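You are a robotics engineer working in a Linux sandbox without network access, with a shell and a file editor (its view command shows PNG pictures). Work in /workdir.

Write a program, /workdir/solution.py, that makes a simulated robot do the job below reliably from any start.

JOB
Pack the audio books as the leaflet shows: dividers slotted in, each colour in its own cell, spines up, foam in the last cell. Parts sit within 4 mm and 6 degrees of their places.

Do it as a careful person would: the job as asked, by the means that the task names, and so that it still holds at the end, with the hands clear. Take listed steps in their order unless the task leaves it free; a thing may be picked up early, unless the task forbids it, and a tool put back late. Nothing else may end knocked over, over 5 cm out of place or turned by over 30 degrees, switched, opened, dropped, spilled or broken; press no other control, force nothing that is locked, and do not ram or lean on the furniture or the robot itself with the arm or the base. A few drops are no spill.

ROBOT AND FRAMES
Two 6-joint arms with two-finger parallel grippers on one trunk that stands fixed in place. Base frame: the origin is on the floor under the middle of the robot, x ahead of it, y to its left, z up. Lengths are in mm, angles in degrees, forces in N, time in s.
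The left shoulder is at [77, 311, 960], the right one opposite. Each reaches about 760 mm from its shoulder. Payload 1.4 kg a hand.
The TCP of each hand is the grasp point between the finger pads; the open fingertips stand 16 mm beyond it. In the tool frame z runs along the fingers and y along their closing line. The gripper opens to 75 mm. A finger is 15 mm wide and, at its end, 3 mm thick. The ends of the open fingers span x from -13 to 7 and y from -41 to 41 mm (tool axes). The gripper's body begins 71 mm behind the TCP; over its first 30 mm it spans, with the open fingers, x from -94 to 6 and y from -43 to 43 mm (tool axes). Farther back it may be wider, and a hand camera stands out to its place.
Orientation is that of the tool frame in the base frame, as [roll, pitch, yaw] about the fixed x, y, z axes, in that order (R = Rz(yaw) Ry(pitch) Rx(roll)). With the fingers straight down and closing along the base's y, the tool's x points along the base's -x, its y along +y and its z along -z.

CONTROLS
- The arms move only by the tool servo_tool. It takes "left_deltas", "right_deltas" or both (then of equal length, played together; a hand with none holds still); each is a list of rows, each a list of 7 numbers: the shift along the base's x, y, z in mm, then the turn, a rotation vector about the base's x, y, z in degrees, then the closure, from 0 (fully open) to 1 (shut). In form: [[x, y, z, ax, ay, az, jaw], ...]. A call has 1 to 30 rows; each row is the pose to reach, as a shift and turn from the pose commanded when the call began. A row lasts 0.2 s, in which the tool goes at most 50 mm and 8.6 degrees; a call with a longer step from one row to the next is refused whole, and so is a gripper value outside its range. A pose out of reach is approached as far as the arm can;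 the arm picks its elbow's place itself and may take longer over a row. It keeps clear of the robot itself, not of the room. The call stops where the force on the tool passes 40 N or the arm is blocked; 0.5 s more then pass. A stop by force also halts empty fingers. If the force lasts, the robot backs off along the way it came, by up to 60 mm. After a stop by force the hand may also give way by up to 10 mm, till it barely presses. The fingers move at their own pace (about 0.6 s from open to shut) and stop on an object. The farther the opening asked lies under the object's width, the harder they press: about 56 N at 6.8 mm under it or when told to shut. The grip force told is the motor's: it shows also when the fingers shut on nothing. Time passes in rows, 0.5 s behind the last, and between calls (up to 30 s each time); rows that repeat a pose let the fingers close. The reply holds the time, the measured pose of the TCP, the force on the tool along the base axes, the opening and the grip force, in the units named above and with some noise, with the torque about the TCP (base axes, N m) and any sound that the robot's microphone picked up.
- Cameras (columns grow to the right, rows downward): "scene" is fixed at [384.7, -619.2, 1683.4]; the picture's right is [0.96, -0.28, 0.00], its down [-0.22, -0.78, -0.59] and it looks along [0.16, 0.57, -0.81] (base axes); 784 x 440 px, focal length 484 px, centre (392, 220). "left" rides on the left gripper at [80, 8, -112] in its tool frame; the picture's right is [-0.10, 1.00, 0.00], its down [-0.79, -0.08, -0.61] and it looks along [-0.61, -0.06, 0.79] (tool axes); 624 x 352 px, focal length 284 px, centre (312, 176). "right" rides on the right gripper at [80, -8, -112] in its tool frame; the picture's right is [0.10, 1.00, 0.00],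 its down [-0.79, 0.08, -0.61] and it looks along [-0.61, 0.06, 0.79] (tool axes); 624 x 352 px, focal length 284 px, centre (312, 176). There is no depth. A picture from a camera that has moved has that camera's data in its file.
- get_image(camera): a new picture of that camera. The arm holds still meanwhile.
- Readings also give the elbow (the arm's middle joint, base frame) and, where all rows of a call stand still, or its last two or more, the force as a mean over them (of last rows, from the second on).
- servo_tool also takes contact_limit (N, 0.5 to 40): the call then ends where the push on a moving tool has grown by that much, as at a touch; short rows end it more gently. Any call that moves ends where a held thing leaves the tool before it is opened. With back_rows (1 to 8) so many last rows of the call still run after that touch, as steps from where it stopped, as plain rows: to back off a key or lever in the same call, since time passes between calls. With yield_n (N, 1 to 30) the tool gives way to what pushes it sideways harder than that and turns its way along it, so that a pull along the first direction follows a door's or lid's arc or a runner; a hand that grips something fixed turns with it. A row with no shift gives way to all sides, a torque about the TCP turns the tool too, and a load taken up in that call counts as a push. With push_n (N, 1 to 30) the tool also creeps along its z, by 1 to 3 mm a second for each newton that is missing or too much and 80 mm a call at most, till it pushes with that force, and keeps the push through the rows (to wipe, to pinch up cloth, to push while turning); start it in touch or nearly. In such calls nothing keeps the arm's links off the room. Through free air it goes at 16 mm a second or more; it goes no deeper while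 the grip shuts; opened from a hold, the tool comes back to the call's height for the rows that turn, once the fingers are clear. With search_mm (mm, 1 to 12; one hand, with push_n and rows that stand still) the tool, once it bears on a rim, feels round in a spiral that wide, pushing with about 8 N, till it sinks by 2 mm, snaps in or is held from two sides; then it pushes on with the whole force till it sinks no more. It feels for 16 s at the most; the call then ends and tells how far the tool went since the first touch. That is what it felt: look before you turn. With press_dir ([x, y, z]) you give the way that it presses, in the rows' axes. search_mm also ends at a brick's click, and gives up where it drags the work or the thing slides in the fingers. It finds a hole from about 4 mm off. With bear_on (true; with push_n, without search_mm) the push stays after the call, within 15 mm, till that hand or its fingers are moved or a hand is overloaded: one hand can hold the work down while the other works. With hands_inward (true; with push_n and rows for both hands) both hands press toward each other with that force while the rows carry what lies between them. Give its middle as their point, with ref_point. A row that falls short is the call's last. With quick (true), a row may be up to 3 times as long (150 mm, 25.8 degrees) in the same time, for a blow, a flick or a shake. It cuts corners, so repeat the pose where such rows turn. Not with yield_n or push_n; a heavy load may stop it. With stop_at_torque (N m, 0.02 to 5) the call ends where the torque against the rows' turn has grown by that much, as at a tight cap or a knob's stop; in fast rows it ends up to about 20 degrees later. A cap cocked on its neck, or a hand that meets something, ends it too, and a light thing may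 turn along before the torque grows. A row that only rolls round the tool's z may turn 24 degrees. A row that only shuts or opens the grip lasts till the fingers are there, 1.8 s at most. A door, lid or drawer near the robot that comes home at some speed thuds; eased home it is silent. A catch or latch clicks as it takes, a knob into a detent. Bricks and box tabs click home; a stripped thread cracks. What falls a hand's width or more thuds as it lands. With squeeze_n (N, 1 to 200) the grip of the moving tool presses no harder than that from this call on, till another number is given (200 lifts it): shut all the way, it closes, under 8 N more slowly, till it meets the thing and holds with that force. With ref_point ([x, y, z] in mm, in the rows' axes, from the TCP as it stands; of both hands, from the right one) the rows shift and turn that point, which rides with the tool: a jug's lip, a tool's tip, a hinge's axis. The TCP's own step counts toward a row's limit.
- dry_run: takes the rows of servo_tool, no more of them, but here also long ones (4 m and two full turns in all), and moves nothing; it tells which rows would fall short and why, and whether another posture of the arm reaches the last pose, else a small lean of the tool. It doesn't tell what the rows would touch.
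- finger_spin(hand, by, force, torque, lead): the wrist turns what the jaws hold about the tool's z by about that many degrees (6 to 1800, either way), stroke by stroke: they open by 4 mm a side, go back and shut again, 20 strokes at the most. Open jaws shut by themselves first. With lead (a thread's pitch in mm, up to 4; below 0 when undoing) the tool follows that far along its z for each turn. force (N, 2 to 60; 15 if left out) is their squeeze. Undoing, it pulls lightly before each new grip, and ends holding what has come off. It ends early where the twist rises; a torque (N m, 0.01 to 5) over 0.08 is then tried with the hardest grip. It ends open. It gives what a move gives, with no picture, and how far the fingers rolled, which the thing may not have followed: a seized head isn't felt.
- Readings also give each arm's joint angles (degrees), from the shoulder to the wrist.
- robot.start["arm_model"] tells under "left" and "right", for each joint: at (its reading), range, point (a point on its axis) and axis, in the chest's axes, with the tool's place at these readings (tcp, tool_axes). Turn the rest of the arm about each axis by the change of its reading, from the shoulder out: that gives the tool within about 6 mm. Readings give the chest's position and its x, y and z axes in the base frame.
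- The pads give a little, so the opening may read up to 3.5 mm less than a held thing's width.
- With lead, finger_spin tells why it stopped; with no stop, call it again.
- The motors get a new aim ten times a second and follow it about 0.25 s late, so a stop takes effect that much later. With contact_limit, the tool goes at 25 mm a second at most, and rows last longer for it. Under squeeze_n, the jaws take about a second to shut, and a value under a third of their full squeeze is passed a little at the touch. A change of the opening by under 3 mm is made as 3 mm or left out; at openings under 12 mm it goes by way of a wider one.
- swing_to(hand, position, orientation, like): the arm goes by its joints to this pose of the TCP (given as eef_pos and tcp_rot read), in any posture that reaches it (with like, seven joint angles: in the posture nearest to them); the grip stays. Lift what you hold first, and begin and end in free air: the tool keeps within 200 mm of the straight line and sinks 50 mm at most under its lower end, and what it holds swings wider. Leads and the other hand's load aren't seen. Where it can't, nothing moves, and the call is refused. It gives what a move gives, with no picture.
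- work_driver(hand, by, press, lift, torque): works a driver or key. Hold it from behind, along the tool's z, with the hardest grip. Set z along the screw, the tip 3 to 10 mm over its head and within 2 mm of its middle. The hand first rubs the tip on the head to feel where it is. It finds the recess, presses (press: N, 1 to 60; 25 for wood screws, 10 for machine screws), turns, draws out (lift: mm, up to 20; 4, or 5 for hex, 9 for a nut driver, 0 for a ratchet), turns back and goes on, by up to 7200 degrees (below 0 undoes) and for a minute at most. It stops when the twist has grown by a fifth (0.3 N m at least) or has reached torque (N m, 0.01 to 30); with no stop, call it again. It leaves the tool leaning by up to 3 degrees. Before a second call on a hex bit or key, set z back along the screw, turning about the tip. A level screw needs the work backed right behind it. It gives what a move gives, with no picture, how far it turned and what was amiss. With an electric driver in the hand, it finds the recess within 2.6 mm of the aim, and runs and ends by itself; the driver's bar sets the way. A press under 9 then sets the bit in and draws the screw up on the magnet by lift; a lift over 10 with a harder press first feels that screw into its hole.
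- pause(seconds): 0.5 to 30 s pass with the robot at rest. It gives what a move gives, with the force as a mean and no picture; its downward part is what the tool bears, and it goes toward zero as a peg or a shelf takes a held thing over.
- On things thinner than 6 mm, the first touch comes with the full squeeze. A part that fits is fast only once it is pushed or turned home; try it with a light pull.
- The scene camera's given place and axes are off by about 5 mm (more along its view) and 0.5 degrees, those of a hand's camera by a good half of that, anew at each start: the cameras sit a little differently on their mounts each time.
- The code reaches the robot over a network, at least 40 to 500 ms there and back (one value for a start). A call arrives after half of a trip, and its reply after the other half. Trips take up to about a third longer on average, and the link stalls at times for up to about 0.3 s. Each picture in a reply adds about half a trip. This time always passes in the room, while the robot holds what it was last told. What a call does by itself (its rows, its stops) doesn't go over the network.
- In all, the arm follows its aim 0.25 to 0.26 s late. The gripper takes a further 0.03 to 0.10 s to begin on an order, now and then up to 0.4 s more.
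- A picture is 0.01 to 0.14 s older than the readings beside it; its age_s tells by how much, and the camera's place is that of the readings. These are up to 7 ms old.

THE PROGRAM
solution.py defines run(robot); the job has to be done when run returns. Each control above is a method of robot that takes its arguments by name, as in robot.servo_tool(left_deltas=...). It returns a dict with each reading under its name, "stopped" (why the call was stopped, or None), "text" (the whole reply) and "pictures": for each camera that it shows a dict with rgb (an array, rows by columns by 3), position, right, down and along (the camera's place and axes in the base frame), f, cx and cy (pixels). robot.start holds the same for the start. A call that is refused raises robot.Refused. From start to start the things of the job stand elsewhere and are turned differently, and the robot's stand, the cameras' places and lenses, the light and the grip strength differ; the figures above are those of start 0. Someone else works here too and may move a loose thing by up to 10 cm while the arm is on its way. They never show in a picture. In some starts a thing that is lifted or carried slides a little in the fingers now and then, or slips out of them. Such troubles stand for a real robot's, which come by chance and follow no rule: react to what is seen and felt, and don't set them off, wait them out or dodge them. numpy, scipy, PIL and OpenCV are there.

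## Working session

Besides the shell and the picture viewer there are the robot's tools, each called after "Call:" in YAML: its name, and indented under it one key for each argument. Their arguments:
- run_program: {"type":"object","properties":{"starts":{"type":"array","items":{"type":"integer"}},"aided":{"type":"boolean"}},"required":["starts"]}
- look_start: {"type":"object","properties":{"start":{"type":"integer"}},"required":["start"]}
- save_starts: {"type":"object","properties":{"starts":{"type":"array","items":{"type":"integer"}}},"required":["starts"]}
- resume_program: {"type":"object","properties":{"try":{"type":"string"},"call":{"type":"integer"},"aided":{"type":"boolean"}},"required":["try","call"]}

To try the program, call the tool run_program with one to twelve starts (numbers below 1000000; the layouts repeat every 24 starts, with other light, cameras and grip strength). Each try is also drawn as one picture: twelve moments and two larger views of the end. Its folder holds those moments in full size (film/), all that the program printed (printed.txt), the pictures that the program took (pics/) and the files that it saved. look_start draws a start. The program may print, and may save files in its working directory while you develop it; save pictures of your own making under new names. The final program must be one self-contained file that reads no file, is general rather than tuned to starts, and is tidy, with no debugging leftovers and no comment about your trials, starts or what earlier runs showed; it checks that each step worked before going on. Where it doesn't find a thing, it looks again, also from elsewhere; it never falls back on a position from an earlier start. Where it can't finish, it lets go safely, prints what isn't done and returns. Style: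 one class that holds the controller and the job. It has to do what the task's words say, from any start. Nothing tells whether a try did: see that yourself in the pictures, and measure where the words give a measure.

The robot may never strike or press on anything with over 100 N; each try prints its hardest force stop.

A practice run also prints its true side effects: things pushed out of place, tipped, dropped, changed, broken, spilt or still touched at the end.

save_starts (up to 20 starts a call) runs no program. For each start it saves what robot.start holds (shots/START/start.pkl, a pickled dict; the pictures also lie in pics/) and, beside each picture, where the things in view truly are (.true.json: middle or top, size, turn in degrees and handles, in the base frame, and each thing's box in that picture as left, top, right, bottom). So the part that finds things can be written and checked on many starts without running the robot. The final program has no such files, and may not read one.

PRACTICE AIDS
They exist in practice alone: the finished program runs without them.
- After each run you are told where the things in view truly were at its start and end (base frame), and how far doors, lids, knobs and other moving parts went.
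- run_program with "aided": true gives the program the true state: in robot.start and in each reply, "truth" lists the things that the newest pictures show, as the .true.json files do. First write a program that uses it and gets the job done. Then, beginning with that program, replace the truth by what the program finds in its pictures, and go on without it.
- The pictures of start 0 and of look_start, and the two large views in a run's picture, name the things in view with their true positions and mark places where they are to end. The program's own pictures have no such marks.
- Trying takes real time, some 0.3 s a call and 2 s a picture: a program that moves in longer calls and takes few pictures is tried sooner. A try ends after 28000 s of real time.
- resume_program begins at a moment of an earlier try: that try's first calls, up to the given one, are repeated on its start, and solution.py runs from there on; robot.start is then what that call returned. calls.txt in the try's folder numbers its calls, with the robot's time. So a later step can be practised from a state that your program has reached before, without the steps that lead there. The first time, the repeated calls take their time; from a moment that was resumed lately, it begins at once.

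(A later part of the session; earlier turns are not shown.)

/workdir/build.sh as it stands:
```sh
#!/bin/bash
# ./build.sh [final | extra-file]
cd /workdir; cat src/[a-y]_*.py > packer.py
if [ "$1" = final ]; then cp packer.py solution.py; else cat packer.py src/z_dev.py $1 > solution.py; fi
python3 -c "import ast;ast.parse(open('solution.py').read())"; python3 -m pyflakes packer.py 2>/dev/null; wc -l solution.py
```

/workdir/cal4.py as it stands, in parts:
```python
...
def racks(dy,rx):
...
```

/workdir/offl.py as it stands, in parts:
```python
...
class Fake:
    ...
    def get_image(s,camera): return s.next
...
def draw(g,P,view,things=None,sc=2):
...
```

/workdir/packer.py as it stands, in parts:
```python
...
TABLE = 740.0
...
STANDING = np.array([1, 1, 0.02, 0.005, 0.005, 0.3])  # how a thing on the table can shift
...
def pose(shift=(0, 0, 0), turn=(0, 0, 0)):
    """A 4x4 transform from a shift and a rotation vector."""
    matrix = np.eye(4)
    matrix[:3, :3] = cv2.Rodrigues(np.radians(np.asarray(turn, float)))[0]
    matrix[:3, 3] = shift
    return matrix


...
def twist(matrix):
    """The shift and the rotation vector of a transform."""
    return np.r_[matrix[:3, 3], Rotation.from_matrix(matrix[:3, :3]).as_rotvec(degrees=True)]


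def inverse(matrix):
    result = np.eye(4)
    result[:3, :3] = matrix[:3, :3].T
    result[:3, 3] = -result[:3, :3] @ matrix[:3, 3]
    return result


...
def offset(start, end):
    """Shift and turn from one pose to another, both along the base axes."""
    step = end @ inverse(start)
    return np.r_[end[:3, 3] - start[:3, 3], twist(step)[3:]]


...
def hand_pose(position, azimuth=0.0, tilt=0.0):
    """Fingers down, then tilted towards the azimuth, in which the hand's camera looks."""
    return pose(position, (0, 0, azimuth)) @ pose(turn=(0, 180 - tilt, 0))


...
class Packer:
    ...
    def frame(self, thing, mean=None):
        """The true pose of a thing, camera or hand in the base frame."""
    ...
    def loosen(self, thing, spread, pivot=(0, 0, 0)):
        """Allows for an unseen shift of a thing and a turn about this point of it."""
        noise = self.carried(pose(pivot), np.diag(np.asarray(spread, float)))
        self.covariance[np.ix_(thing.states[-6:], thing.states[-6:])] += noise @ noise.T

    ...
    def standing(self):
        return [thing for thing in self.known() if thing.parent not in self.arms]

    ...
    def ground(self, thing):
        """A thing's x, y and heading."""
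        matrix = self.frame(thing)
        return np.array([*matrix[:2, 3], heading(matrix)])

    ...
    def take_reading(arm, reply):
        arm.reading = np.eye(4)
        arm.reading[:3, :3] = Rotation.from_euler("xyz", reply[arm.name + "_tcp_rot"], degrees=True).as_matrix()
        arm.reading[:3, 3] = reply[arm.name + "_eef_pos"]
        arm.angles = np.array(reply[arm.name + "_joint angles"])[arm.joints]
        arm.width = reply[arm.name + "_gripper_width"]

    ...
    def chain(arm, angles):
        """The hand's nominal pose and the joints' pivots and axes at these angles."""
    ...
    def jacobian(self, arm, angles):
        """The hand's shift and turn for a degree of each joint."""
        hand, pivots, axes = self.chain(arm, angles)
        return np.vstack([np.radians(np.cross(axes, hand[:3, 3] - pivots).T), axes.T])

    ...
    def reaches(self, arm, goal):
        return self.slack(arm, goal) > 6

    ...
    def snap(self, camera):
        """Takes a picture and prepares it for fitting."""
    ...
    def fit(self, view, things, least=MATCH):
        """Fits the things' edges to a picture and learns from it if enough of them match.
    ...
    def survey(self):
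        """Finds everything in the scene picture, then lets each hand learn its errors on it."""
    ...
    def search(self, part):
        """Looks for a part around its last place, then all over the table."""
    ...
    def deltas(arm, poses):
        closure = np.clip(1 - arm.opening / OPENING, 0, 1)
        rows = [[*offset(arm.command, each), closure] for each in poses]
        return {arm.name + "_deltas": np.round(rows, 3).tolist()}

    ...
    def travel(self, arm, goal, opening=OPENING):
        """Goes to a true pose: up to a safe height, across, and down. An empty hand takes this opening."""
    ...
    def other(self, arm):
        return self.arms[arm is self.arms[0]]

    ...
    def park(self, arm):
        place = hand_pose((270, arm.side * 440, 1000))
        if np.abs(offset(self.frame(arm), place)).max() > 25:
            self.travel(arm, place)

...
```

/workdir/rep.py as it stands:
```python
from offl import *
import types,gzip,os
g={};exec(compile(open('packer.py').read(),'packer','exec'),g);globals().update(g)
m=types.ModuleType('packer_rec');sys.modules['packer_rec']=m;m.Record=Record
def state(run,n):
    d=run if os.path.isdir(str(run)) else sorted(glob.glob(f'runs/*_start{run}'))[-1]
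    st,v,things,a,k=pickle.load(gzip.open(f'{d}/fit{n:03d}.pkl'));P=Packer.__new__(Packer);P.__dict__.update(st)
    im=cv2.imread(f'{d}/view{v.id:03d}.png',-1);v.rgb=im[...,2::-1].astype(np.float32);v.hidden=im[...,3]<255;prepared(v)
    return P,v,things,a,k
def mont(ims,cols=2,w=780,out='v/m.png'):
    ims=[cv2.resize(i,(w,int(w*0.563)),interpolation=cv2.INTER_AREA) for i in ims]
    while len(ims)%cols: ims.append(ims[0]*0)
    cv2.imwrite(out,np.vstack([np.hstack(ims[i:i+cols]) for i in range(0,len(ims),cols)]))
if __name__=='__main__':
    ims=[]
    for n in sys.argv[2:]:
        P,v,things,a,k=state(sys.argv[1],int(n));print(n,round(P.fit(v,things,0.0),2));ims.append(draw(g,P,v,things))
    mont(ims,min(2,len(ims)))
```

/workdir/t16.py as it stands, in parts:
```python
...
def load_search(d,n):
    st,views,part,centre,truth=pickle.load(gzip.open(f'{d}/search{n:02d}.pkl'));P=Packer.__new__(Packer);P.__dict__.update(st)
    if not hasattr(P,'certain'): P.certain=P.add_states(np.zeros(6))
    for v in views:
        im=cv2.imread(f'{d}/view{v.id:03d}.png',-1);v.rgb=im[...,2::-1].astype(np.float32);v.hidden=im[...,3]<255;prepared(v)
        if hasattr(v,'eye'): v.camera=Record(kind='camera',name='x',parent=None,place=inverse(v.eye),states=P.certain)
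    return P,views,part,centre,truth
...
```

View /workdir/v/m.png

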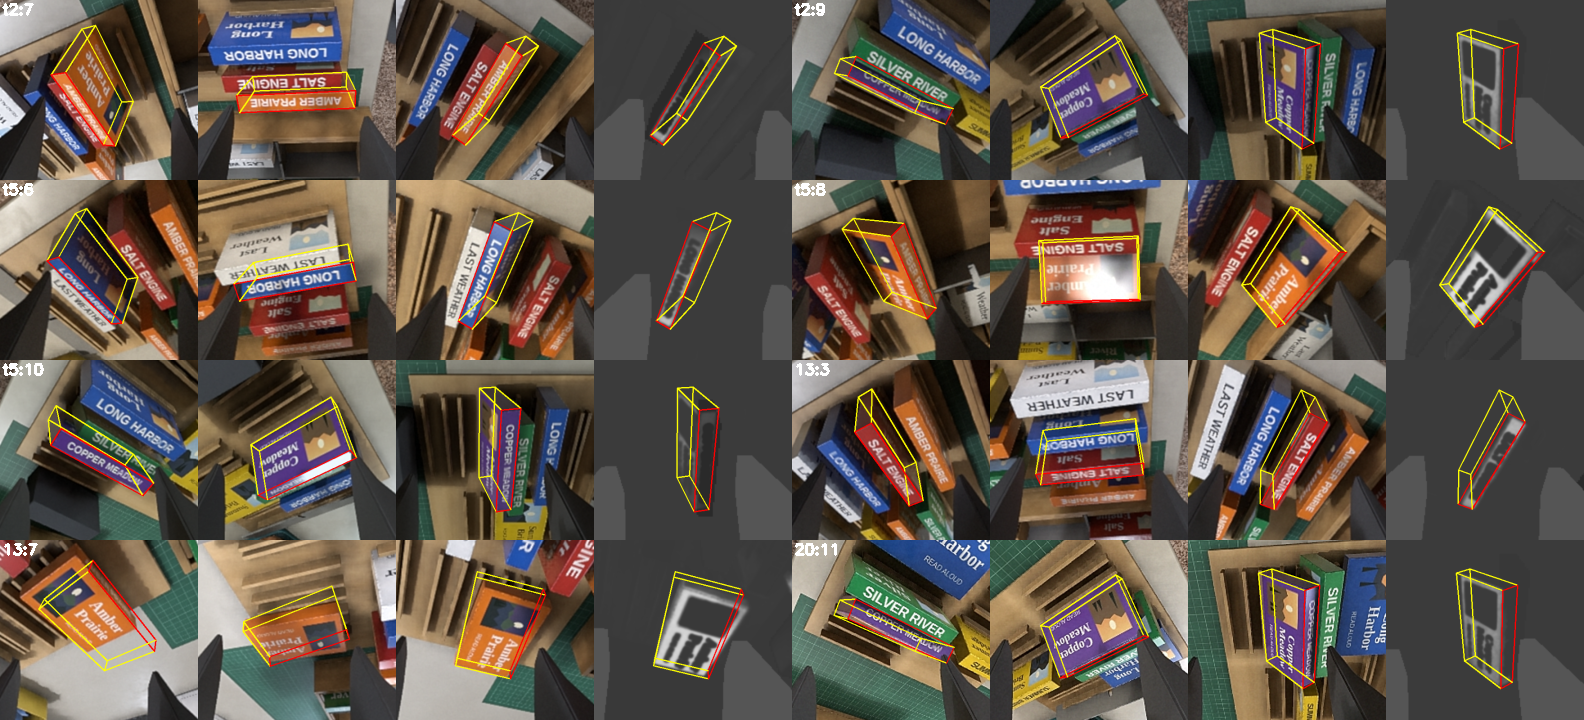

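```bash
cd /workdir && for s in 2 5 13 20; do awk '/^DROP/{printf "%s %s: ",$2,$NF;on=1;next} /^SEARCH/{if(on)print "";on=0} on&&/fit/{printf "v%s:%s,%s ",$4,substr($7,3),substr($8,3)}' runs/015_start$s/log.txt; done | awk '/:0\.[0-3]|nan/' ; export OMP_NUM_THREADS=1; python3 - <<'E'
from t16 import *
P,views,part,centre,truth=load_search('runs/015_start13',7)
mont([draw(g,P,v,P.standing()) for v in views[:2]])
print([v.id for v in views])
E
```

```text
blue 48: v69:0.54,3.7 v70:0.38,4.7 v71:0.48,4.7 
orange 36: v115:0.23,2.0 v115:0.32,2.6 v115:0.26,2.6 v116:0.54,2.3 v117:0.62,2.9 
foam 61: v136:0.26,1.5 v136:0.33,3.6 v136:0.28,2.8 v137:0.62,1.9 v138:nan, 
[115, 116, 117]
```

View /workdir/v/m.png

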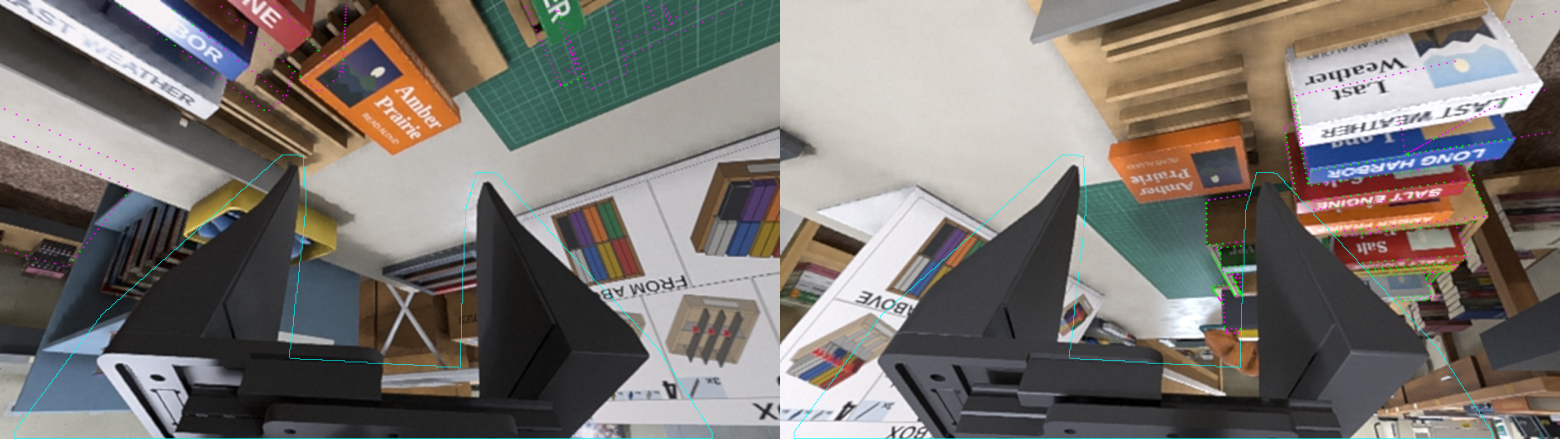

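```bash
cd /workdir && export OMP_NUM_THREADS=1 OPENBLAS_NUM_THREADS=1; grep -n -B14 "SEARCH 7" runs/015_start13/log.txt | cut -c1-150 | grep -v try; python3 - <<'E'
from rep import *
np.set_printoptions(precision=1,suppress=True,linewidth=200)
import re
L=open('runs/015_start13/log.txt').read();n=int(re.search(r'fit (\d+) view 115',L).group(1))
ims=[]
for rep in range(3):
    P,v,things,a,k=state('13',n);arm=v.camera.parent;P.random=np.random.default_rng(rep)
    print([ (t.kind,t.lost) for t in P.things if t.lost]);P.racks[1].lost=False
    for t in P.parts:
        if t.parent is None and t.kind!='foam': t.lost=True
    F=P.frame(arm);P.loosen(P.racks[1],STANDING*2)
    if rep: P.loosen(arm,(6,6,6,4,4,4))
    m=P.fit(v,P.standing(),0.2);print(round(m,2),'tool',twist(inverse(F)@P.frame(arm)),'ang',arm.angles,twist(F)[:3], 'kin',offset(P.chain(arm,arm.angles)[0],arm.reading));ims.append(draw(g,P,v,P.standing()))
mont(ims[:2])
E
```

```text
458-   over m=0.69 [-0.9  0.3  2.9 -0.2 -0.1  0. ]
459-   closed 16.2
460-   shift [  55.3 -215.9   43.7] [ 164.3 -217.3   43.2] #359
461-   shift [  70.  -220.7   37.5] [ 178.9 -222.7   36. ] #360
462-DROP orange cassette 36
463-      fit 250 view 115 right rackx17 m=0.23 z=2.0
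464-      fit 251 view 115 right rackx17 m=0.32 z=2.6
465-      fit 252 view 115 right rackx17 m=0.26 z=2.6
466-      fit 253 view 116 right rackx17 m=0.54 z=2.3
467-      fit 254 view 117 right rackx17 m=0.62 z=2.9
468:SEARCH 7 orange cassette [ 577.3 -188.7  777. ]
[('cassette', True), ('rack', True), ('cassette', True), ('cross', True)]
0.25 tool [-1.9 -1.5 -1.7  0.1  0.1  0.1] ang [ 25.5  38.8  70.3  57.3 111.7  63.6] [ 497.5 -116.4  896.9] kin [-0.3  0.2 -0.4 -0.1  0.   0.1]
[('cassette', True), ('rack', True), ('cassette', True), ('cross', True)]
0.25 tool [ 2.7 -1.8 -0.7 -1.5 -1.2 -3.6] ang [ 25.5  38.8  70.3  57.3 111.7  63.6] [ 497.5 -116.4  896.9] kin [-0.3  0.2 -0.4 -0.1  0.   0.1]
[('cassette', True), ('rack', True), ('cassette', True), ('cross', True)]
0.33 tool [ 2.8  4.4  2.5 -2.2 -5.4 -2.1] ang [ 25.5  38.8  70.3  57.3 111.7  63.6] [ 497.5 -116.4  896.9] kin [-0.3  0.2 -0.4 -0.1  0.   0.1]
```

View /workdir/v/m.png

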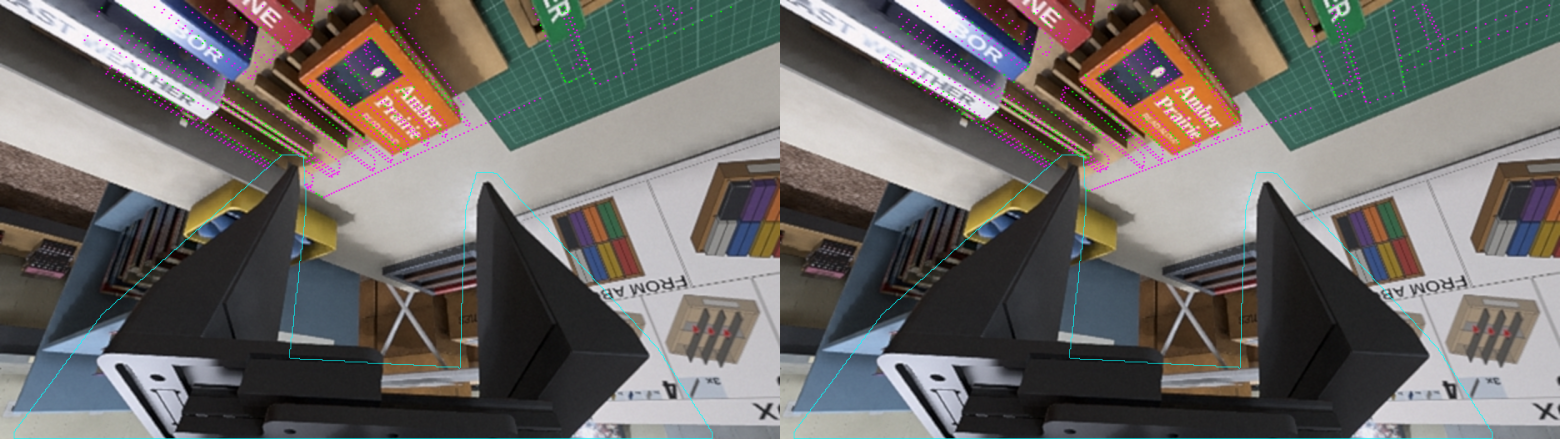

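```bash
cd /workdir && sed -n 358,368p runs/015_start13/calls.txt; cp solution.py sol_keep.py; cat > solution.py <<'E'
import cv2,numpy as np
def run(robot):
    def pic(n):
        r=robot.get_image(camera='right');p=r['pictures']['right'];cv2.imwrite(f'p{n}.png',np.array(p['rgb'])[...,::-1]);print(n,p['position'],p['along'],p.get('age_s'))
    print(robot.start['text'][:1500])
    pic(0);robot.pause(seconds=2);pic(1)
    c=1-42/75
    r=robot.servo_tool(right_deltas=[[0,0,10*k,0,0,0,0] for k in (1,2,3,3,3,2,1,0,0)]);print(r['text'][:900]);pic(2)
    r=robot.servo_tool(right_deltas=[[0,0,0,0,0,-5*k,0] for k in (1,2,3,3,3,2,1,0,0)]);pic(3)
    r=robot.servo_tool(right_deltas=[[0,0,0,0,0,5*k,0] for k in (1,2,3,3,3,2,1,0,0)]);pic(4)
E
```

```text
358 639.4 s servo_tool
359 641.4 s servo_tool
360 643.2 s servo_tool
361 644.5 s servo_tool
362 645.9 s servo_tool
363 649.6 s servo_tool
364 651.8 s servo_tool
365 651.9 s get_image
366 656.7 s servo_tool
367 656.8 s get_image
368 659.8 s servo_tool
```

Call:
resume_program:
  try: "015_start13"
  call: 364
  aided: true

```text
start 13: the program ran to its end; ended at 663 s after 9 calls; force stops 0; side effects: none; picture: runs/016_start13/film.png
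truly, at the start (base frame, mm): cassette box middle [621.0, 90.0, 768.0], turned 93.0 degrees; comb divider middle [495.0, 442.0, 770.0], turned 0.0 degrees; cross divider middle [495.0, 482.0, 770.0], turned 0.0 degrees; cross divider middle [495.0, -282.0, 770.0], turned 0.0 degrees; cross divider middle [495.0, -322.0, 770.0], turned 0.0 degrees; boxed cassette middle [429.0, -155.0, 781.0], turned -90.0 degrees; boxed cassette middle [561.0, 395.0, 781.0], turned -90.0 degrees; boxed cassette middle [561.0, -235.0, 781.0], turned -90.0 degrees; boxed cassette middle [561.0, 355.0, 781.0], turned -90.0 degrees; boxed cassette middle [429.0, -195.0, 781.0], turned -90.0 degrees; boxed cassette middle [429.0, 395.0, 781.0], turned -90.0 degrees; boxed cassette middle [429.0, -235.0, 781.0], turned -90.0 degrees; boxed cassette middle [561.0, 315.0, 781.0], turned -90.0 degrees; boxed cassette middle [429.0, 355.0, 781.0], turned -90.0 degrees; boxed cassette middle [561.0, -155.0, 781.0], turned -90.0 degrees; boxed cassette middle [429.0, -115.0, 781.0], turned -90.0 degrees
truly, at the end (base frame, mm): cassette box middle [452.0, 21.0, 768.0], turned 91.0 degrees; comb divider middle [451.0, 21.0, 773.0], turned -89.0 degrees; cross divider middle [493.0, 456.0, 770.0], turned 0.0 degrees; cross divider middle [451.0, 22.0, 773.0], turned 1.0 degrees; cross divider middle [494.0, -320.0, 770.0], turned 0.0 degrees; boxed cassette middle [432.0, -155.0, 781.0], turned -90.0 degrees; boxed cassette middle [395.0, -30.0, 784.0], turned -89.0 degrees; boxed cassette middle [394.0, -8.0, 784.0], turned -89.0 degrees; boxed cassette middle [546.0, 328.0, 781.0], turned -90.0 degrees; boxed cassette middle [424.0, -195.0, 781.0], turned -90.0 degrees; boxed cassette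 middle [425.0, 369.0, 781.0], turned -90.0 degrees; boxed cassette middle [429.0, -236.0, 781.0], turned -90.0 degrees; boxed cassette middle [392.0, 91.0, 784.0], turned -90.0 degrees; boxed cassette middle [429.0, 328.0, 781.0], turned -90.0 degrees; boxed cassette middle [510.0, -48.0, 784.0], turned -90.0 degrees; boxed cassette middle [429.0, -116.0, 781.0], turned -90.0 degrees
clock: 651.8
left_eef_pos: [271.4, 420.6, 1003.8]
left_tcp_rot: [-177.0, -1.6, 177.9]
left_wrist_force: [0.9, -0.9, 1.3]
left_moment: [0.02, 0.0, 0.0]
left_gripper_width: 74.9
left_finger_force: 0.1
left_joint angles: [-26.1, 4.8, 0.0, 94.6, 83.4, 88.2, -28.2]
left_elbow: [98.1, 319.1, 1222.9]
right_eef_pos: [499.1, -118.3, 901.7]
right_tcp_rot: [176.8, 25.3, 138.6]
right_wrist_force: [3.6, 2.0, 1.4]
right_moment: [0.02, 0.08, -0.01]
right_gripper_width: 74.9
right_finger_force: 0.1
right_joint angles: [25.5, 38.8, 0.0, 70.3, 57.3, 111.7, 63.6]
right_elbow: [226.9, -220.2, 1166.2]
right joints allow a turn about the tool's z of: [50.0, -190.0]
chest position: [0.0, -0.0, 960.0]
chest axes: [[1.0, 0.0, 0.0], [0.0, 1.0, 0.0], [0.0, 0.0, 1.0]]
0 [400.6 -49.5 967.5] [ 0.7333 -0.5089 -0.4509] 0.036
1 [399.1 -50.2 965.9] [ 0.7301 -0.5103 -0.4545] 0.017
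clock: 657.3
left_eef_pos: [271.3, 420.7, 1003.8]
left_tcp_rot: [-177.1, -1.6, 178.0]
left_wrist_force: [0.3, 0.8, 1.3]
left_moment: [-0.01, 0.0, -0.01]
left_gripper_width: 74.9
left_finger_force: 0.0
left_joint angles: [-26.1, 4.8, 0.0, 94.6, 83.4, 88.2, -28.2]
left_elbow: [98.0, 317.9, 1223.2]
right_eef_pos: [497.6, -119.6, 899.2]
right_tcp_rot: [177.1, 25.2, 138.7]
right_wrist_force: [2.3, 0.6, 0.1]
right_moment: [0.0, 0.04, 0.0]
right_gripper_width: 74.9
right_finger_force: 0.1
right_joint angles: [25.4, 38.6, 0.0, 71.1, 57.0, 111.7, 63.5]
right_elbow: [226.9, -220.9, 1166.1]
right joints allow a turn about the tool's z of: [50.0, -190.0]
chest position: [0.0, -0.0, 960.0]
chest axes: [[1.0, 0.0, 0.0], [0.0, 1.0, 0.0], [0.0, 0.0, 1.0]]
2 [399.5 -50.2 965.5] [ 0.7316 -0.5101 -0.4523] 0.042
3 [398.9 -49.4 963.3] [ 0.7301 -0.5157 -0.4485] 0.036
4 [398.7 -52.4 971.5] [ 0.7391 -0.5014 -0.4498] 0.027
```

```bash
cd /workdir && cp sol_keep.py solution.py; export OMP_NUM_THREADS=1; python3 - <<'E'
import cv2,numpy as np
ims=[cv2.imread('runs/015_start13/view115.png')]+[cv2.imread(f'runs/016_start13/p{n}.png') for n in range(5)]
ims=[cv2.resize(i,(520,293)) for i in ims]
cv2.imwrite('v/m.png',np.vstack([np.hstack(ims[:3]),np.hstack(ims[3:])]))
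E
```

```text
(no output)
```

View /workdir/v/m.png

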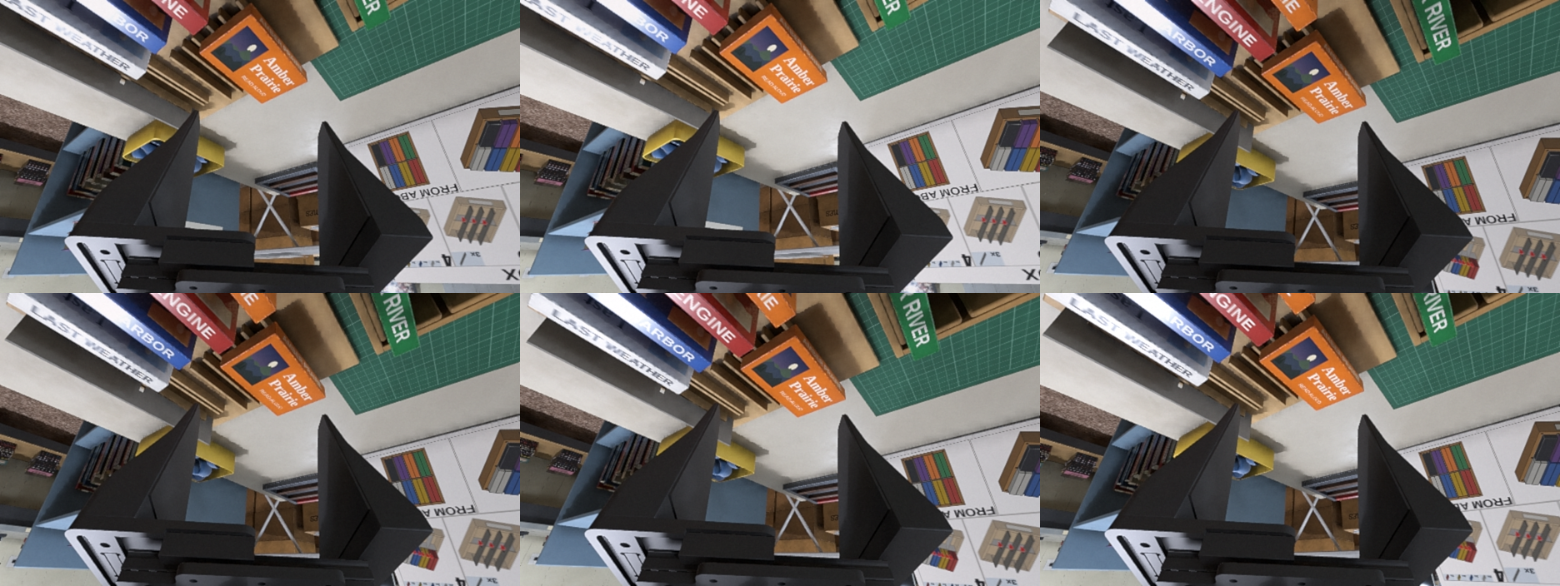

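```bash
cd /workdir && cat > solution.py <<'E'
import cv2,numpy as np
def run(robot):
    def series(tag,n=6):
        L=[]
        for k in range(n):
            if k==n-1: robot.pause(seconds=1.5)
            r=robot.get_image(camera='right');p=r['pictures']['right'];L.append((r.get('clock'),p['position'],cv2.cvtColor(np.array(p['rgb']),cv2.COLOR_RGB2GRAY)[:130].astype(np.float32),p.get('age_s')))
        w=cv2.createHanningWindow((624,130),cv2.CV_32F)
        print(tag,' | '.join(f"{np.round(cv2.phaseCorrelate(L[-1][2].copy(),l[2].copy(),w)[0],1)} {np.linalg.norm(np.array(l[1])-L[-1][1]):.1f}" for l in L[:-1]),[l[0] for l in L])
    series('first',9)
    for tag,d in (('fwd',[70,-60,-10,0,0,38]),('back',[-70,60,10,0,0,-38]),('up',[0,0,80,0,0,0]),('down',[0,0,-80,0,0,0]),('left',[0,120,0,0,0,0]),('right',[0,-120,0,0,0,0]),('in',[-120,0,0,0,0,0]),('out',[120,0,0,0,0,0]),('tilt',[0,0,0,0,20,0]),('untilt',[0,0,0,0,-20,0])):
        d=np.array(d,float);n=int(max(np.linalg.norm(d[:3])/40,np.linalg.norm(d[3:])/7.5))+1
        robot.servo_tool(right_deltas=[[*(d*min(k,n)/n),0] for k in range(1,n+2)]);series(tag,4)
E
```

```text
(no output)
```

Call:
resume_program:
  try: "015_start13"
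  call: 364
  aided: true

```text
start 13: the program ran to its end; ended at 701 s after 70 calls; force stops 0; side effects: none; picture: runs/017_start13/film.png
truly, at the start (base frame, mm): cassette box middle [621.0, 90.0, 768.0], turned 93.0 degrees; comb divider middle [495.0, 442.0, 770.0], turned 0.0 degrees; cross divider middle [495.0, 482.0, 770.0], turned 0.0 degrees; cross divider middle [495.0, -282.0, 770.0], turned 0.0 degrees; cross divider middle [495.0, -322.0, 770.0], turned 0.0 degrees; boxed cassette middle [429.0, -155.0, 781.0], turned -90.0 degrees; boxed cassette middle [561.0, 395.0, 781.0], turned -90.0 degrees; boxed cassette middle [561.0, -235.0, 781.0], turned -90.0 degrees; boxed cassette middle [561.0, 355.0, 781.0], turned -90.0 degrees; boxed cassette middle [429.0, -195.0, 781.0], turned -90.0 degrees; boxed cassette middle [429.0, 395.0, 781.0], turned -90.0 degrees; boxed cassette middle [429.0, -235.0, 781.0], turned -90.0 degrees; boxed cassette middle [561.0, 315.0, 781.0], turned -90.0 degrees; boxed cassette middle [429.0, 355.0, 781.0], turned -90.0 degrees; boxed cassette middle [561.0, -155.0, 781.0], turned -90.0 degrees; boxed cassette middle [429.0, -115.0, 781.0], turned -90.0 degrees
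truly, at the end (base frame, mm): cassette box middle [452.0, 21.0, 768.0], turned 91.0 degrees; comb divider middle [451.0, 21.0, 773.0], turned -89.0 degrees; cross divider middle [493.0, 456.0, 770.0], turned 0.0 degrees; cross divider middle [451.0, 22.0, 773.0], turned 1.0 degrees; cross divider middle [494.0, -320.0, 770.0], turned 0.0 degrees; boxed cassette middle [432.0, -155.0, 781.0], turned -90.0 degrees; boxed cassette middle [395.0, -30.0, 784.0], turned -89.0 degrees; boxed cassette middle [394.0, -8.0, 784.0], turned -89.0 degrees; boxed cassette middle [546.0, 328.0, 781.0], turned -90.0 degrees; boxed cassette middle [424.0, -195.0, 781.0], turned -90.0 degrees; boxed cassette middle [425.0, 369.0, 781.0], turned -90.0 degrees; boxed cassette middle [429.0, -236.0, 781.0], turned -90.0 degrees; boxed cassette middle [392.0, 91.0, 784.0], turned -90.0 degrees; boxed cassette middle [429.0, 328.0, 781.0], turned -90.0 degrees; boxed cassette middle [510.0, -48.0, 784.0], turned -90.0 degrees; boxed cassette middle [429.0, -116.0, 781.0], turned -90.0 degrees
first [-30.9 -28.8] 2.4 | [-21.7 -19.7] 2.4 | [-10.3 -10.6] 2.3 | [-3.1 -2.9] 1.7 | [0.3 0.4] 0.1 | [0.3 0.4] 0.1 | [0.4 0.4] 0.1 | [0.4 0.4] 0.1 [None, None, None, None, None, None, None, None, None]
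fwd [0.5 0.7] 0.1 | [0.5 0.7] 0.1 | [0.5 0.7] 0.1 [None, None, None, None]
back [0.7 0.7] 0.1 | [0.7 0.7] 0.1 | [0.7 0.7] 0.1 [None, None, None, None]
up [0.6 0.5] 0.0 | [0.6 0.5] 0.0 | [0.6 0.5] 0.0 [None, None, None, None]
down [0.4 0.4] 0.1 | [0.5 0.4] 0.1 | [0.4 0.4] 0.1 [None, None, None, None]
left [6.5 6. ] 2.6 | [1.4 1.2] 0.5 | [0.7 0.6] 0.1 [None, None, None, None]
right [-1.2 -1.1] 0.5 | [0.3 0.4] 0.1 | [0.3 0.4] 0.1 [None, None, None, None]
in [0.5 0.4] 0.1 | [0.5 0.4] 0.1 | [0.5 0.4] 0.1 [None, None, None, None]
out [0.5 0.6] 0.3 | [0.5 0.6] 0.1 | [0.5 0.6] 0.1 [None, None, None, None]
tilt [19.4 22.8] 2.0 | [14.6 16.3] 1.7 | [9.3 9.9] 1.7 [None, None, None, None]
untilt [-22.2 -18.2] 2.1 | [-11.7 -11.9] 3.0 | [-3.3 -3. ] 1.7 [None, None, None, None]
```

```bash
cd /workdir && cat > ex6.py <<'E'
def _main(P):
    R=P.robot
    def series(arm,tag,n=4):
        L=[]
        for k in range(n):
            if k==n-1: R.pause(seconds=2.5)
            r=R.get_image(camera=arm.name);p=r['pictures'][arm.name];L.append((p['position'],cv2.cvtColor(np.array(p['rgb']),cv2.COLOR_RGB2GRAY)[:130].astype(np.float32)))
        w=cv2.createHanningWindow((624,130),cv2.CV_32F)
        print(arm.name,tag,arm.angles,' | '.join(f"{np.round(cv2.phaseCorrelate(L[-1][1].copy(),l[1].copy(),w)[0])} {np.linalg.norm(np.array(l[0])-L[-1][0]):.1f}" for l in L[:-1]))
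    for arm in P.arms:
        P.travel(arm,hand_pose((430,arm.side*300,960),0,10));R.pause(seconds=1)
        for j,d,rate in ((3,-20,7),(3,20,7),(3,-45,7),(3,45,7),(3,-45,3.5),(3,45,3.5),(4,30,7),(4,-30,7),(2,-20,4),(2,20,4)):
            a=arm.angles.copy();n=int(np.ceil(abs(d)/rate));c0=arm.command@inverse(P.chain(arm,a)[0])
            rows=[c0@P.chain(arm,a+np.eye(6)[j]*d*min(k,n)/n)[0] for k in range(1,n+2)]
            rep=R.servo_tool(**P.deltas(arm,rows));arm.command=rows[-1];P.take_reading(arm,rep)
            series(arm,f'j{j+1} {d} @{rate} t={rep["clock"]}',3)
        P.park(arm)
E
./build.sh ex6.py
```

```text
1848 solution.py
```

Call:
run_program:
  starts: [13,3]
  aided: true

```text
start 13: the program ran to its end; ended at 129 s after 106 calls; force stops 0; side effects: none; picture: runs/018_start13/film.png
truly, at the start (base frame, mm): cassette box middle [621.0, 90.0, 768.0], turned 93.0 degrees; comb divider middle [495.0, 442.0, 770.0], turned 0.0 degrees; cross divider middle [495.0, 482.0, 770.0], turned 0.0 degrees; cross divider middle [495.0, -282.0, 770.0], turned 0.0 degrees; cross divider middle [495.0, -322.0, 770.0], turned 0.0 degrees; boxed cassette middle [429.0, -155.0, 781.0], turned -90.0 degrees; boxed cassette middle [561.0, 395.0, 781.0], turned -90.0 degrees; boxed cassette middle [561.0, -235.0, 781.0], turned -90.0 degrees; boxed cassette middle [561.0, 355.0, 781.0], turned -90.0 degrees; boxed cassette middle [429.0, -195.0, 781.0], turned -90.0 degrees; boxed cassette middle [429.0, 395.0, 781.0], turned -90.0 degrees; boxed cassette middle [429.0, -235.0, 781.0], turned -90.0 degrees; boxed cassette middle [561.0, 315.0, 781.0], turned -90.0 degrees; boxed cassette middle [429.0, 355.0, 781.0], turned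 -90.0 degrees; boxed cassette middle [561.0, -155.0, 781.0], turned -90.0 degrees; boxed cassette middle [429.0, -115.0, 781.0], turned -90.0 degrees
truly, at the end (base frame, mm): cassette box middle [621.0, 90.0, 768.0], turned 93.0 degrees; comb divider middle [495.0, 442.0, 770.0], turned 0.0 degrees; cross divider middle [495.0, 482.0, 770.0], turned 0.0 degrees; cross divider middle [495.0, -282.0, 770.0], turned 0.0 degrees; cross divider middle [495.0, -322.0, 770.0], turned 0.0 degrees; boxed cassette middle [429.0, -155.0, 781.0], turned -90.0 degrees; boxed cassette middle [561.0, 395.0, 781.0], turned -90.0 degrees; boxed cassette middle [561.0, -235.0, 781.0], turned -90.0 degrees; boxed cassette middle [561.0, 355.0, 781.0], turned -90.0 degrees; boxed cassette middle [429.0, -195.0, 781.0], turned -90.0 degrees; boxed cassette middle [429.0, 395.0, 781.0], turned -90.0 degrees; boxed cassette middle [429.0, -235.0, 781.0], turned -90.0 degrees; boxed cassette middle [561.0, 315.0, 781.0], turned -90.0 degrees; boxed cassette middle [429.0, 355.0, 781.0], turned -90.0 degrees; boxed cassette middle [561.0, -155.0, 781.0], turned -90.0 degrees; boxed cassette middle [429.0, -115.0, 781.0], turned -90.0 degrees

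start 3: the program ran to its end; ended at 120 s after 106 calls; force stops 0; side effects: none; picture: runs/018_start3/film.png
truly, at the start (base frame, mm): cassette box middle [623.0, 49.0, 768.0], turned -101.0 degrees; comb divider middle [495.0, 392.0, 770.0], turned 0.0 degrees; cross divider middle [495.0, 432.0, 770.0], turned 0.0 degrees; cross divider middle [495.0, -332.0, 770.0], turned 0.0 degrees; cross divider middle [495.0, -372.0, 770.0], turned 0.0 degrees; boxed cassette middle [429.0, -205.0, 781.0], turned -90.0 degrees; boxed cassette middle [561.0, 345.0, 781.0], turned -90.0 degrees; boxed cassette middle [561.0, -285.0, 781.0], turned -90.0 degrees; boxed cassette middle [561.0, 305.0, 781.0], turned -90.0 degrees; boxed cassette middle [429.0, -245.0, 781.0], turned -90.0 degrees; boxed cassette middle [429.0, 345.0, 781.0], turned -90.0 degrees; boxed cassette middle [429.0, -285.0, 781.0], turned -90.0 degrees; boxed cassette middle [561.0, 265.0, 781.0], turned -90.0 degrees; boxed cassette middle [429.0, 305.0, 781.0], turned -90.0 degrees; boxed cassette middle [561.0, -205.0, 781.0], turned -90.0 degrees; boxed cassette middle [429.0, -165.0, 781.0], turned -90.0 degrees
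truly, at the end (base frame, mm): cassette box middle [623.0, 49.0, 768.0], turned -101.0 degrees; comb divider middle [495.0, 392.0, 770.0], turned 0.0 degrees; cross divider middle [495.0, 432.0, 770.0], turned 0.0 degrees; cross divider middle [495.0, -332.0, 770.0], turned 0.0 degrees; cross divider middle [495.0, -372.0, 770.0], turned 0.0 degrees; boxed cassette middle [429.0, -205.0, 781.0], turned -90.0 degrees; boxed cassette middle [561.0, 345.0, 781.0], turned -90.0 degrees; boxed cassette middle [561.0, -285.0, 781.0], turned -90.0 degrees; boxed cassette middle [561.0, 305.0, 781.0], turned -90.0 degrees; boxed cassette middle [429.0, -245.0, 781.0], turned -90.0 degrees; boxed cassette middle [429.0, 345.0, 781.0], turned -90.0 degrees; boxed cassette middle [429.0, -285.0, 781.0], turned -90.0 degrees; boxed cassette middle [561.0, 265.0, 781.0], turned -90.0 degrees; boxed cassette middle [429.0, 305.0, 781.0], turned -90.0 degrees; boxed cassette middle [561.0, -205.0, 781.0], turned -90.0 degrees; boxed cassette middle [429.0, -165.0, 781.0], turned -90.0 degrees
```

```bash
cd /workdir && cat runs/018_start13/log.txt runs/018_start3/log.txt | cut -c1-150
```

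```text
left j4 -20 @7 t=4.7 [-0.3 22.5 81.6 45.8 89.7 -0.4] [1. 0.] 0.1 | [1. 0.] 0.1
left j4 20 @7 t=9.8 [-0.1 22.5 81.7 65.1 89.4 -0.2] [0. 0.] 0.1 | [0. 0.] 0.1
left j4 -45 @7 t=15.8 [-0.1 22.5 80.9 22.  89.4 -0.5] [1. 1.] 0.4 | [0. 1.] 0.5
left j4 45 @7 t=21.7 [ 0.  22.9 81.2 65.2 89.3 -0.1] [0. 0.] 0.1 | [0. 0.] 0.1
left j4 -45 @3.5 t=29.0 [ 0.  22.9 81.1 21.  89.2 -0.3] [1. 1.] 0.0 | [1. 1.] 0.0
left j4 45 @3.5 t=36.2 [ 0.  22.9 81.5 65.1 89.2 -0.1] [1. 0.] 0.0 | [1. 0.] 0.0
left j5 30 @7 t=41.7 [ -0.1  22.9  81.4  65.6 118.7  -0.2] [1. 1.] 0.0 | [1. 1.] 0.0
left j5 -30 @7 t=47.2 [ 0.  23.  81.4 65.5 89.3 -0.1] [0. 1.] 0.1 | [0. 1.] 0.1
left j3 -20 @4 t=52.8 [-0.1 23.4 61.7 65.5 89.3 -0.1] [1. 1.] 0.1 | [1. 1.] 0.1
left j3 20 @4 t=58.3 [-0.2 23.  81.  65.6 89.1 -0.1] [1. 0.] 0.1 | [1. 0.] 0.1
right j4 -20 @7 t=69.6 [ 0.  22.4 82.1 45.3 90.4 -0.1] [1. 0.] 0.1 | [0. 0.] 0.0
right j4 20 @7 t=74.7 [-0.1 22.5 80.8 66.1 90.1 -0.1] [0. 1.] 0.1 | [0. 1.] 0.0
right j4 -45 @7 t=80.7 [ 0.2 22.6 81.1 21.1 90.7 -0.1] [1. 0.] 0.1 | [1. 0.] 0.1
right j4 45 @7 t=86.6 [ 0.3 22.7 81.2 65.6 90.5 -0.1] [1. 1.] 0.0 | [1. 1.] 0.0
right j4 -45 @3.5 t=93.7 [ 0.2 22.7 81.1 21.5 90.7 -0.2] [1. 1.] 0.1 | [1. 1.] 0.0
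right j4 45 @3.5 t=100.9 [ 0.2 22.8 81.4 65.5 90.3 -0.2] [0. 1.] 0.0 | [0. 1.] 0.0
right j5 30 @7 t=106.4 [  0.4  22.9  80.9  66.1 120.   -0.1] [0. 1.] 0.1 | [0. 1.] 0.1
right j5 -30 @7 t=112.0 [ 0.4 22.8 81.  65.7 91.  -0.1] [1. 0.] 0.1 | [1. 0.] 0.1
right j3 -20 @4 t=117.6 [ 0.1 22.9 61.1 65.8 90.4 -0.4] [0. 1.] 0.1 | [0. 1.] 0.1
right j3 20 @4 t=123.1 [ 0.1 23.3 80.5 66.2 90.2 -0.3] [0. 0.] 0.1 | [0. 0.] 0.1
left j4 -20 @7 t=5.1 [ 0.1 22.5 81.4 46.1 90.5  0. ] [0. 1.] 0.1 | [0. 1.] 0.1
left j4 20 @7 t=9.8 [ 0.1 22.6 81.1 65.8 90.4  0. ] [0. 1.] 0.1 | [0. 1.] 0.1
left j4 -45 @7 t=15.3 [ 0.1 22.6 81.2 21.1 90.6  0. ] [0. 0.] 0.1 | [0. 0.] 0.1
left j4 45 @7 t=20.8 [ 0.1 22.6 81.3 65.4 90.4 -0.1] [1. 0.] 0.1 | [0. 0.] 0.1
left j4 -45 @3.5 t=27.5 [ 0.  22.6 81.7 21.  90.6 -0.2] [0. 1.] 0.2 | [1. 1.] 0.2
left j4 45 @3.5 t=34.2 [ 0.1 22.6 81.6 64.9 90.4 -0.2] [0. 0.] 0.0 | [0. 0.] 0.0
left j5 30 @7 t=39.3 [  0.1  22.7  81.5  65.8 120.1  -0.2] [1. 1.] 0.1 | [1. 1.] 0.1
left j5 -30 @7 t=44.4 [ 0.  22.6 81.6 65.7 90.6 -0.3] [1. 1.] 0.1 | [1. 1.] 0.1
left j3 -20 @4 t=49.5 [-0.1 23.3 61.6 65.8 90.5 -0.3] [1. 1.] 0.3 | [1. 1.] 0.2
left j3 20 @4 t=54.5 [ 0.1 22.5 81.2 65.4 90.4 -0.2] [0. 0.] 0.1 | [0. 0.] 0.1
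right j4 -20 @7 t=65.2 [ 0.4 22.4 81.5 46.  90.5  0.3] [1. 1.] 0.2 | [1. 1.] 0.1
right j4 20 @7 t=69.9 [ 0.3 22.5 81.5 65.4 90.5  0.3] [1. 1.] 0.0 | [1. 1.] 0.0
right j4 -45 @7 t=75.3 [ 0.3 22.6 81.2 21.3 90.5  0.3] [1. 1.] 0.2 | [1. 1.] 0.1
right j4 45 @7 t=80.9 [ 0.2 22.6 81.3 65.2 90.5  0.1] [1. 0.] 0.1 | [1. 0.] 0.1
right j4 -45 @3.5 t=87.6 [ 0.3 22.6 81.3 20.9 90.5  0.2] [1. 0.] 0.4 | [1. 0.] 0.2
right j4 45 @3.5 t=94.3 [ 0.1 22.6 81.2 65.4 90.6  0.1] [ 1. -0.] 0.2 | [1. 0.] 0.2
right j5 30 @7 t=99.4 [  0.3  22.7  81.2  65.8 120.2   0.2] [0. 1.] 0.1 | [0. 1.] 0.1
right j5 -30 @7 t=104.5 [ 0.2 22.7 81.1 66.2 90.8  0.2] [0. 1.] 0.1 | [0. 1.] 0.1
right j3 -20 @4 t=109.6 [ 0.2 22.6 62.2 65.6 90.6  0.2] [0. 1.] 0.1 | [0. 1.] 0.1
right j3 20 @4 t=114.7 [ 0.1 22.7 81.  65.7 90.4  0.1] [0. 0.] 0.1 | [0. 0.] 0.1
```

```bash
cd /workdir && cat > ex7.py <<'E'
def _main(P):
    R=P.robot;P.survey()
    for arm in P.arms:
        P.park(P.other(arm));x,y,_=P.ground(P.racks[arm.side<0])
        for back,side,roll in ((15,0,0),(0,0,0),(-8,0,0),(-16,0,0),(-25,0,0),(-8,0,0),(5,0,0),(10,25,60),(0,25,60),(-10,25,60),(10,-25,-60),(0,-25,-60),(-10,-25,-60),(20,0,90),(5,0,90),(-10,0,90)):
            tcp=np.array([x-90-2*back,y-arm.side*(60+2*side),TABLE+215]);az=np.degrees(np.arctan2(*(tcp-arm.pivots[0])[1::-1]))
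            hand=hand_pose(tcp,az,back)@pose(turn=(arm.side*side,0,0))@pose(turn=(0,0,-arm.side*roll))
            if not P.reaches(arm,hand): print('RES',arm.name,back,side,roll,'no');continue
            P.travel(arm,hand);v0=P.snap(arm.camera);R.pause(seconds=2);v=P.snap(arm.camera)
            sh=cv2.phaseCorrelate(v.rgb[:130].mean(2),v0.rgb[:130].mean(2),cv2.createHanningWindow((624,130),cv2.CV_32F))[0]
            keep=P.mean.copy(),P.covariance.copy();F=P.frame(arm)
            m=P.fit(v,P.standing())
            if not m>.45:
                best=(m,P.frame(arm))
                for j in (3,4,5):
                    for d in (-8,-6,-4,-2,2,4,6,8):
                        P.mean,P.covariance=keep[0].copy(),keep[1].copy();P.mean[arm.states[j]]+=d;P.covariance[arm.states[j],arm.states[j]]+=1
                        mm=_fit(P,v,P.standing(),0.2)
                        if mm>best[0]: best=(mm,P.frame(arm))
                m,G=best
            else: G=P.frame(arm)
            P.mean,P.covariance=keep
            J=P.jacobian(arm,arm.angles);w=np.array([1,1,1,4,4,4])
            print('RES',arm.name,back,side,roll,f'm={m:.2f}','lag',np.round(sh),'joints',np.linalg.lstsq(J*w[:,None],offset(F,G)*w,rcond=None)[0],offset(F,G)[:3])
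        print('RES',P.mean[arm.states[:6]])
E
./build.sh ex7.py
```

```text
1856 solution.py
```

Call:
run_program:
  starts: [13]
  aided: true

```text
start 13: the program ran to its end; ended at 72 s after 46 calls; force stops 0; side effects: none; picture: runs/019_start13/film.png
truly, at the start (base frame, mm): cassette box middle [621.0, 90.0, 768.0], turned 93.0 degrees; comb divider middle [495.0, 442.0, 770.0], turned 0.0 degrees; cross divider middle [495.0, 482.0, 770.0], turned 0.0 degrees; cross divider middle [495.0, -282.0, 770.0], turned 0.0 degrees; cross divider middle [495.0, -322.0, 770.0], turned 0.0 degrees; boxed cassette middle [429.0, -155.0, 781.0], turned -90.0 degrees; boxed cassette middle [561.0, 395.0, 781.0], turned -90.0 degrees; boxed cassette middle [561.0, -235.0, 781.0], turned -90.0 degrees; boxed cassette middle [561.0, 355.0, 781.0], turned -90.0 degrees; boxed cassette middle [429.0, -195.0, 781.0], turned -90.0 degrees; boxed cassette middle [429.0, 395.0, 781.0], turned -90.0 degrees; boxed cassette middle [429.0, -235.0, 781.0], turned -90.0 degrees; boxed cassette middle [561.0, 315.0, 781.0], turned -90.0 degrees; boxed cassette middle [429.0, 355.0, 781.0], turned -90.0 degrees; boxed cassette middle [561.0, -155.0, 781.0], turned -90.0 degrees; boxed cassette middle [429.0, -115.0, 781.0], turned -90.0 degrees
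truly, at the end (base frame, mm): cassette box middle [621.0, 90.0, 768.0], turned 93.0 degrees; comb divider middle [495.0, 442.0, 770.0], turned 0.0 degrees; cross divider middle [495.0, 482.0, 770.0], turned 0.0 degrees; cross divider middle [495.0, -282.0, 770.0], turned 0.0 degrees; cross divider middle [495.0, -322.0, 770.0], turned 0.0 degrees; boxed cassette middle [429.0, -155.0, 781.0], turned -90.0 degrees; boxed cassette middle [561.0, 395.0, 781.0], turned -90.0 degrees; boxed cassette middle [561.0, -235.0, 781.0], turned -90.0 degrees; boxed cassette middle [561.0, 355.0, 781.0], turned -90.0 degrees; boxed cassette middle [429.0, -195.0, 781.0], turned -90.0 degrees; boxed cassette middle [429.0, 395.0, 781.0], turned -90.0 degrees; boxed cassette middle [429.0, -235.0, 781.0], turned -90.0 degrees; boxed cassette middle [561.0, 315.0, 781.0], turned -90.0 degrees; boxed cassette middle [429.0, 355.0, 781.0], turned -90.0 degrees; boxed cassette middle [561.0, -155.0, 781.0], turned -90.0 degrees; boxed cassette middle [429.0, -115.0, 781.0], turned -90.0 degrees
```

```bash
cd /workdir && grep -E 'RES|Error|!!' runs/019_start13/log.txt | cut -c1-150
```

```text
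RES left 15 0 0 m=0.58 lag [0. 0.] joints [-0.  -0.2  0.2 -0.1 -0.   0. ] [-0.8 -0.  -0.1]
RES left 0 0 0 m=0.57 lag [0. 1.] joints [-0.  -0.  -0.1  0.1  0.1  0.1] [-0.   0.2  0.5]
RES left -8 0 0 no
RES left -16 0 0 no
RES left -25 0 0 no
RES left -8 0 0 no
RES left 5 0 0 m=0.58 lag [0. 0.] joints [-0.   0.  -0.1  0.1  0.1  0.1] [-0.2  0.3  0.4]
RES left 10 25 60 m=0.58 lag [1. 1.] joints [ 0.2 -0.  -0.1  0.2  0.1 -0.2] [-0.7 -0.7  0.2]
RES left 0 25 60 m=0.58 lag [0. 0.] joints [ 0.   0.1 -0.  -0.2  0.2 -0.1] [ 0.7  0.4 -1.3]
RES left -10 25 60 no
   !! call 44 69.7 left hand out of reach, approached as far as the arm can: row 4 (row 4: joint 4 at its end (1 is at the shoulder); short by 3.0 mm 
   !! call 45 70.7 left hand out of reach, approached as far as the arm can: row 2 (row 2: joint 4 at its end (1 is at the shoulder); short by 4.0 mm 
   !! call 46 71.8 left hand out of reach, approached as far as the arm can: row 2 (row 2: joint 4 at its end (1 is at the shoulder); short by 4.0 mm 
```

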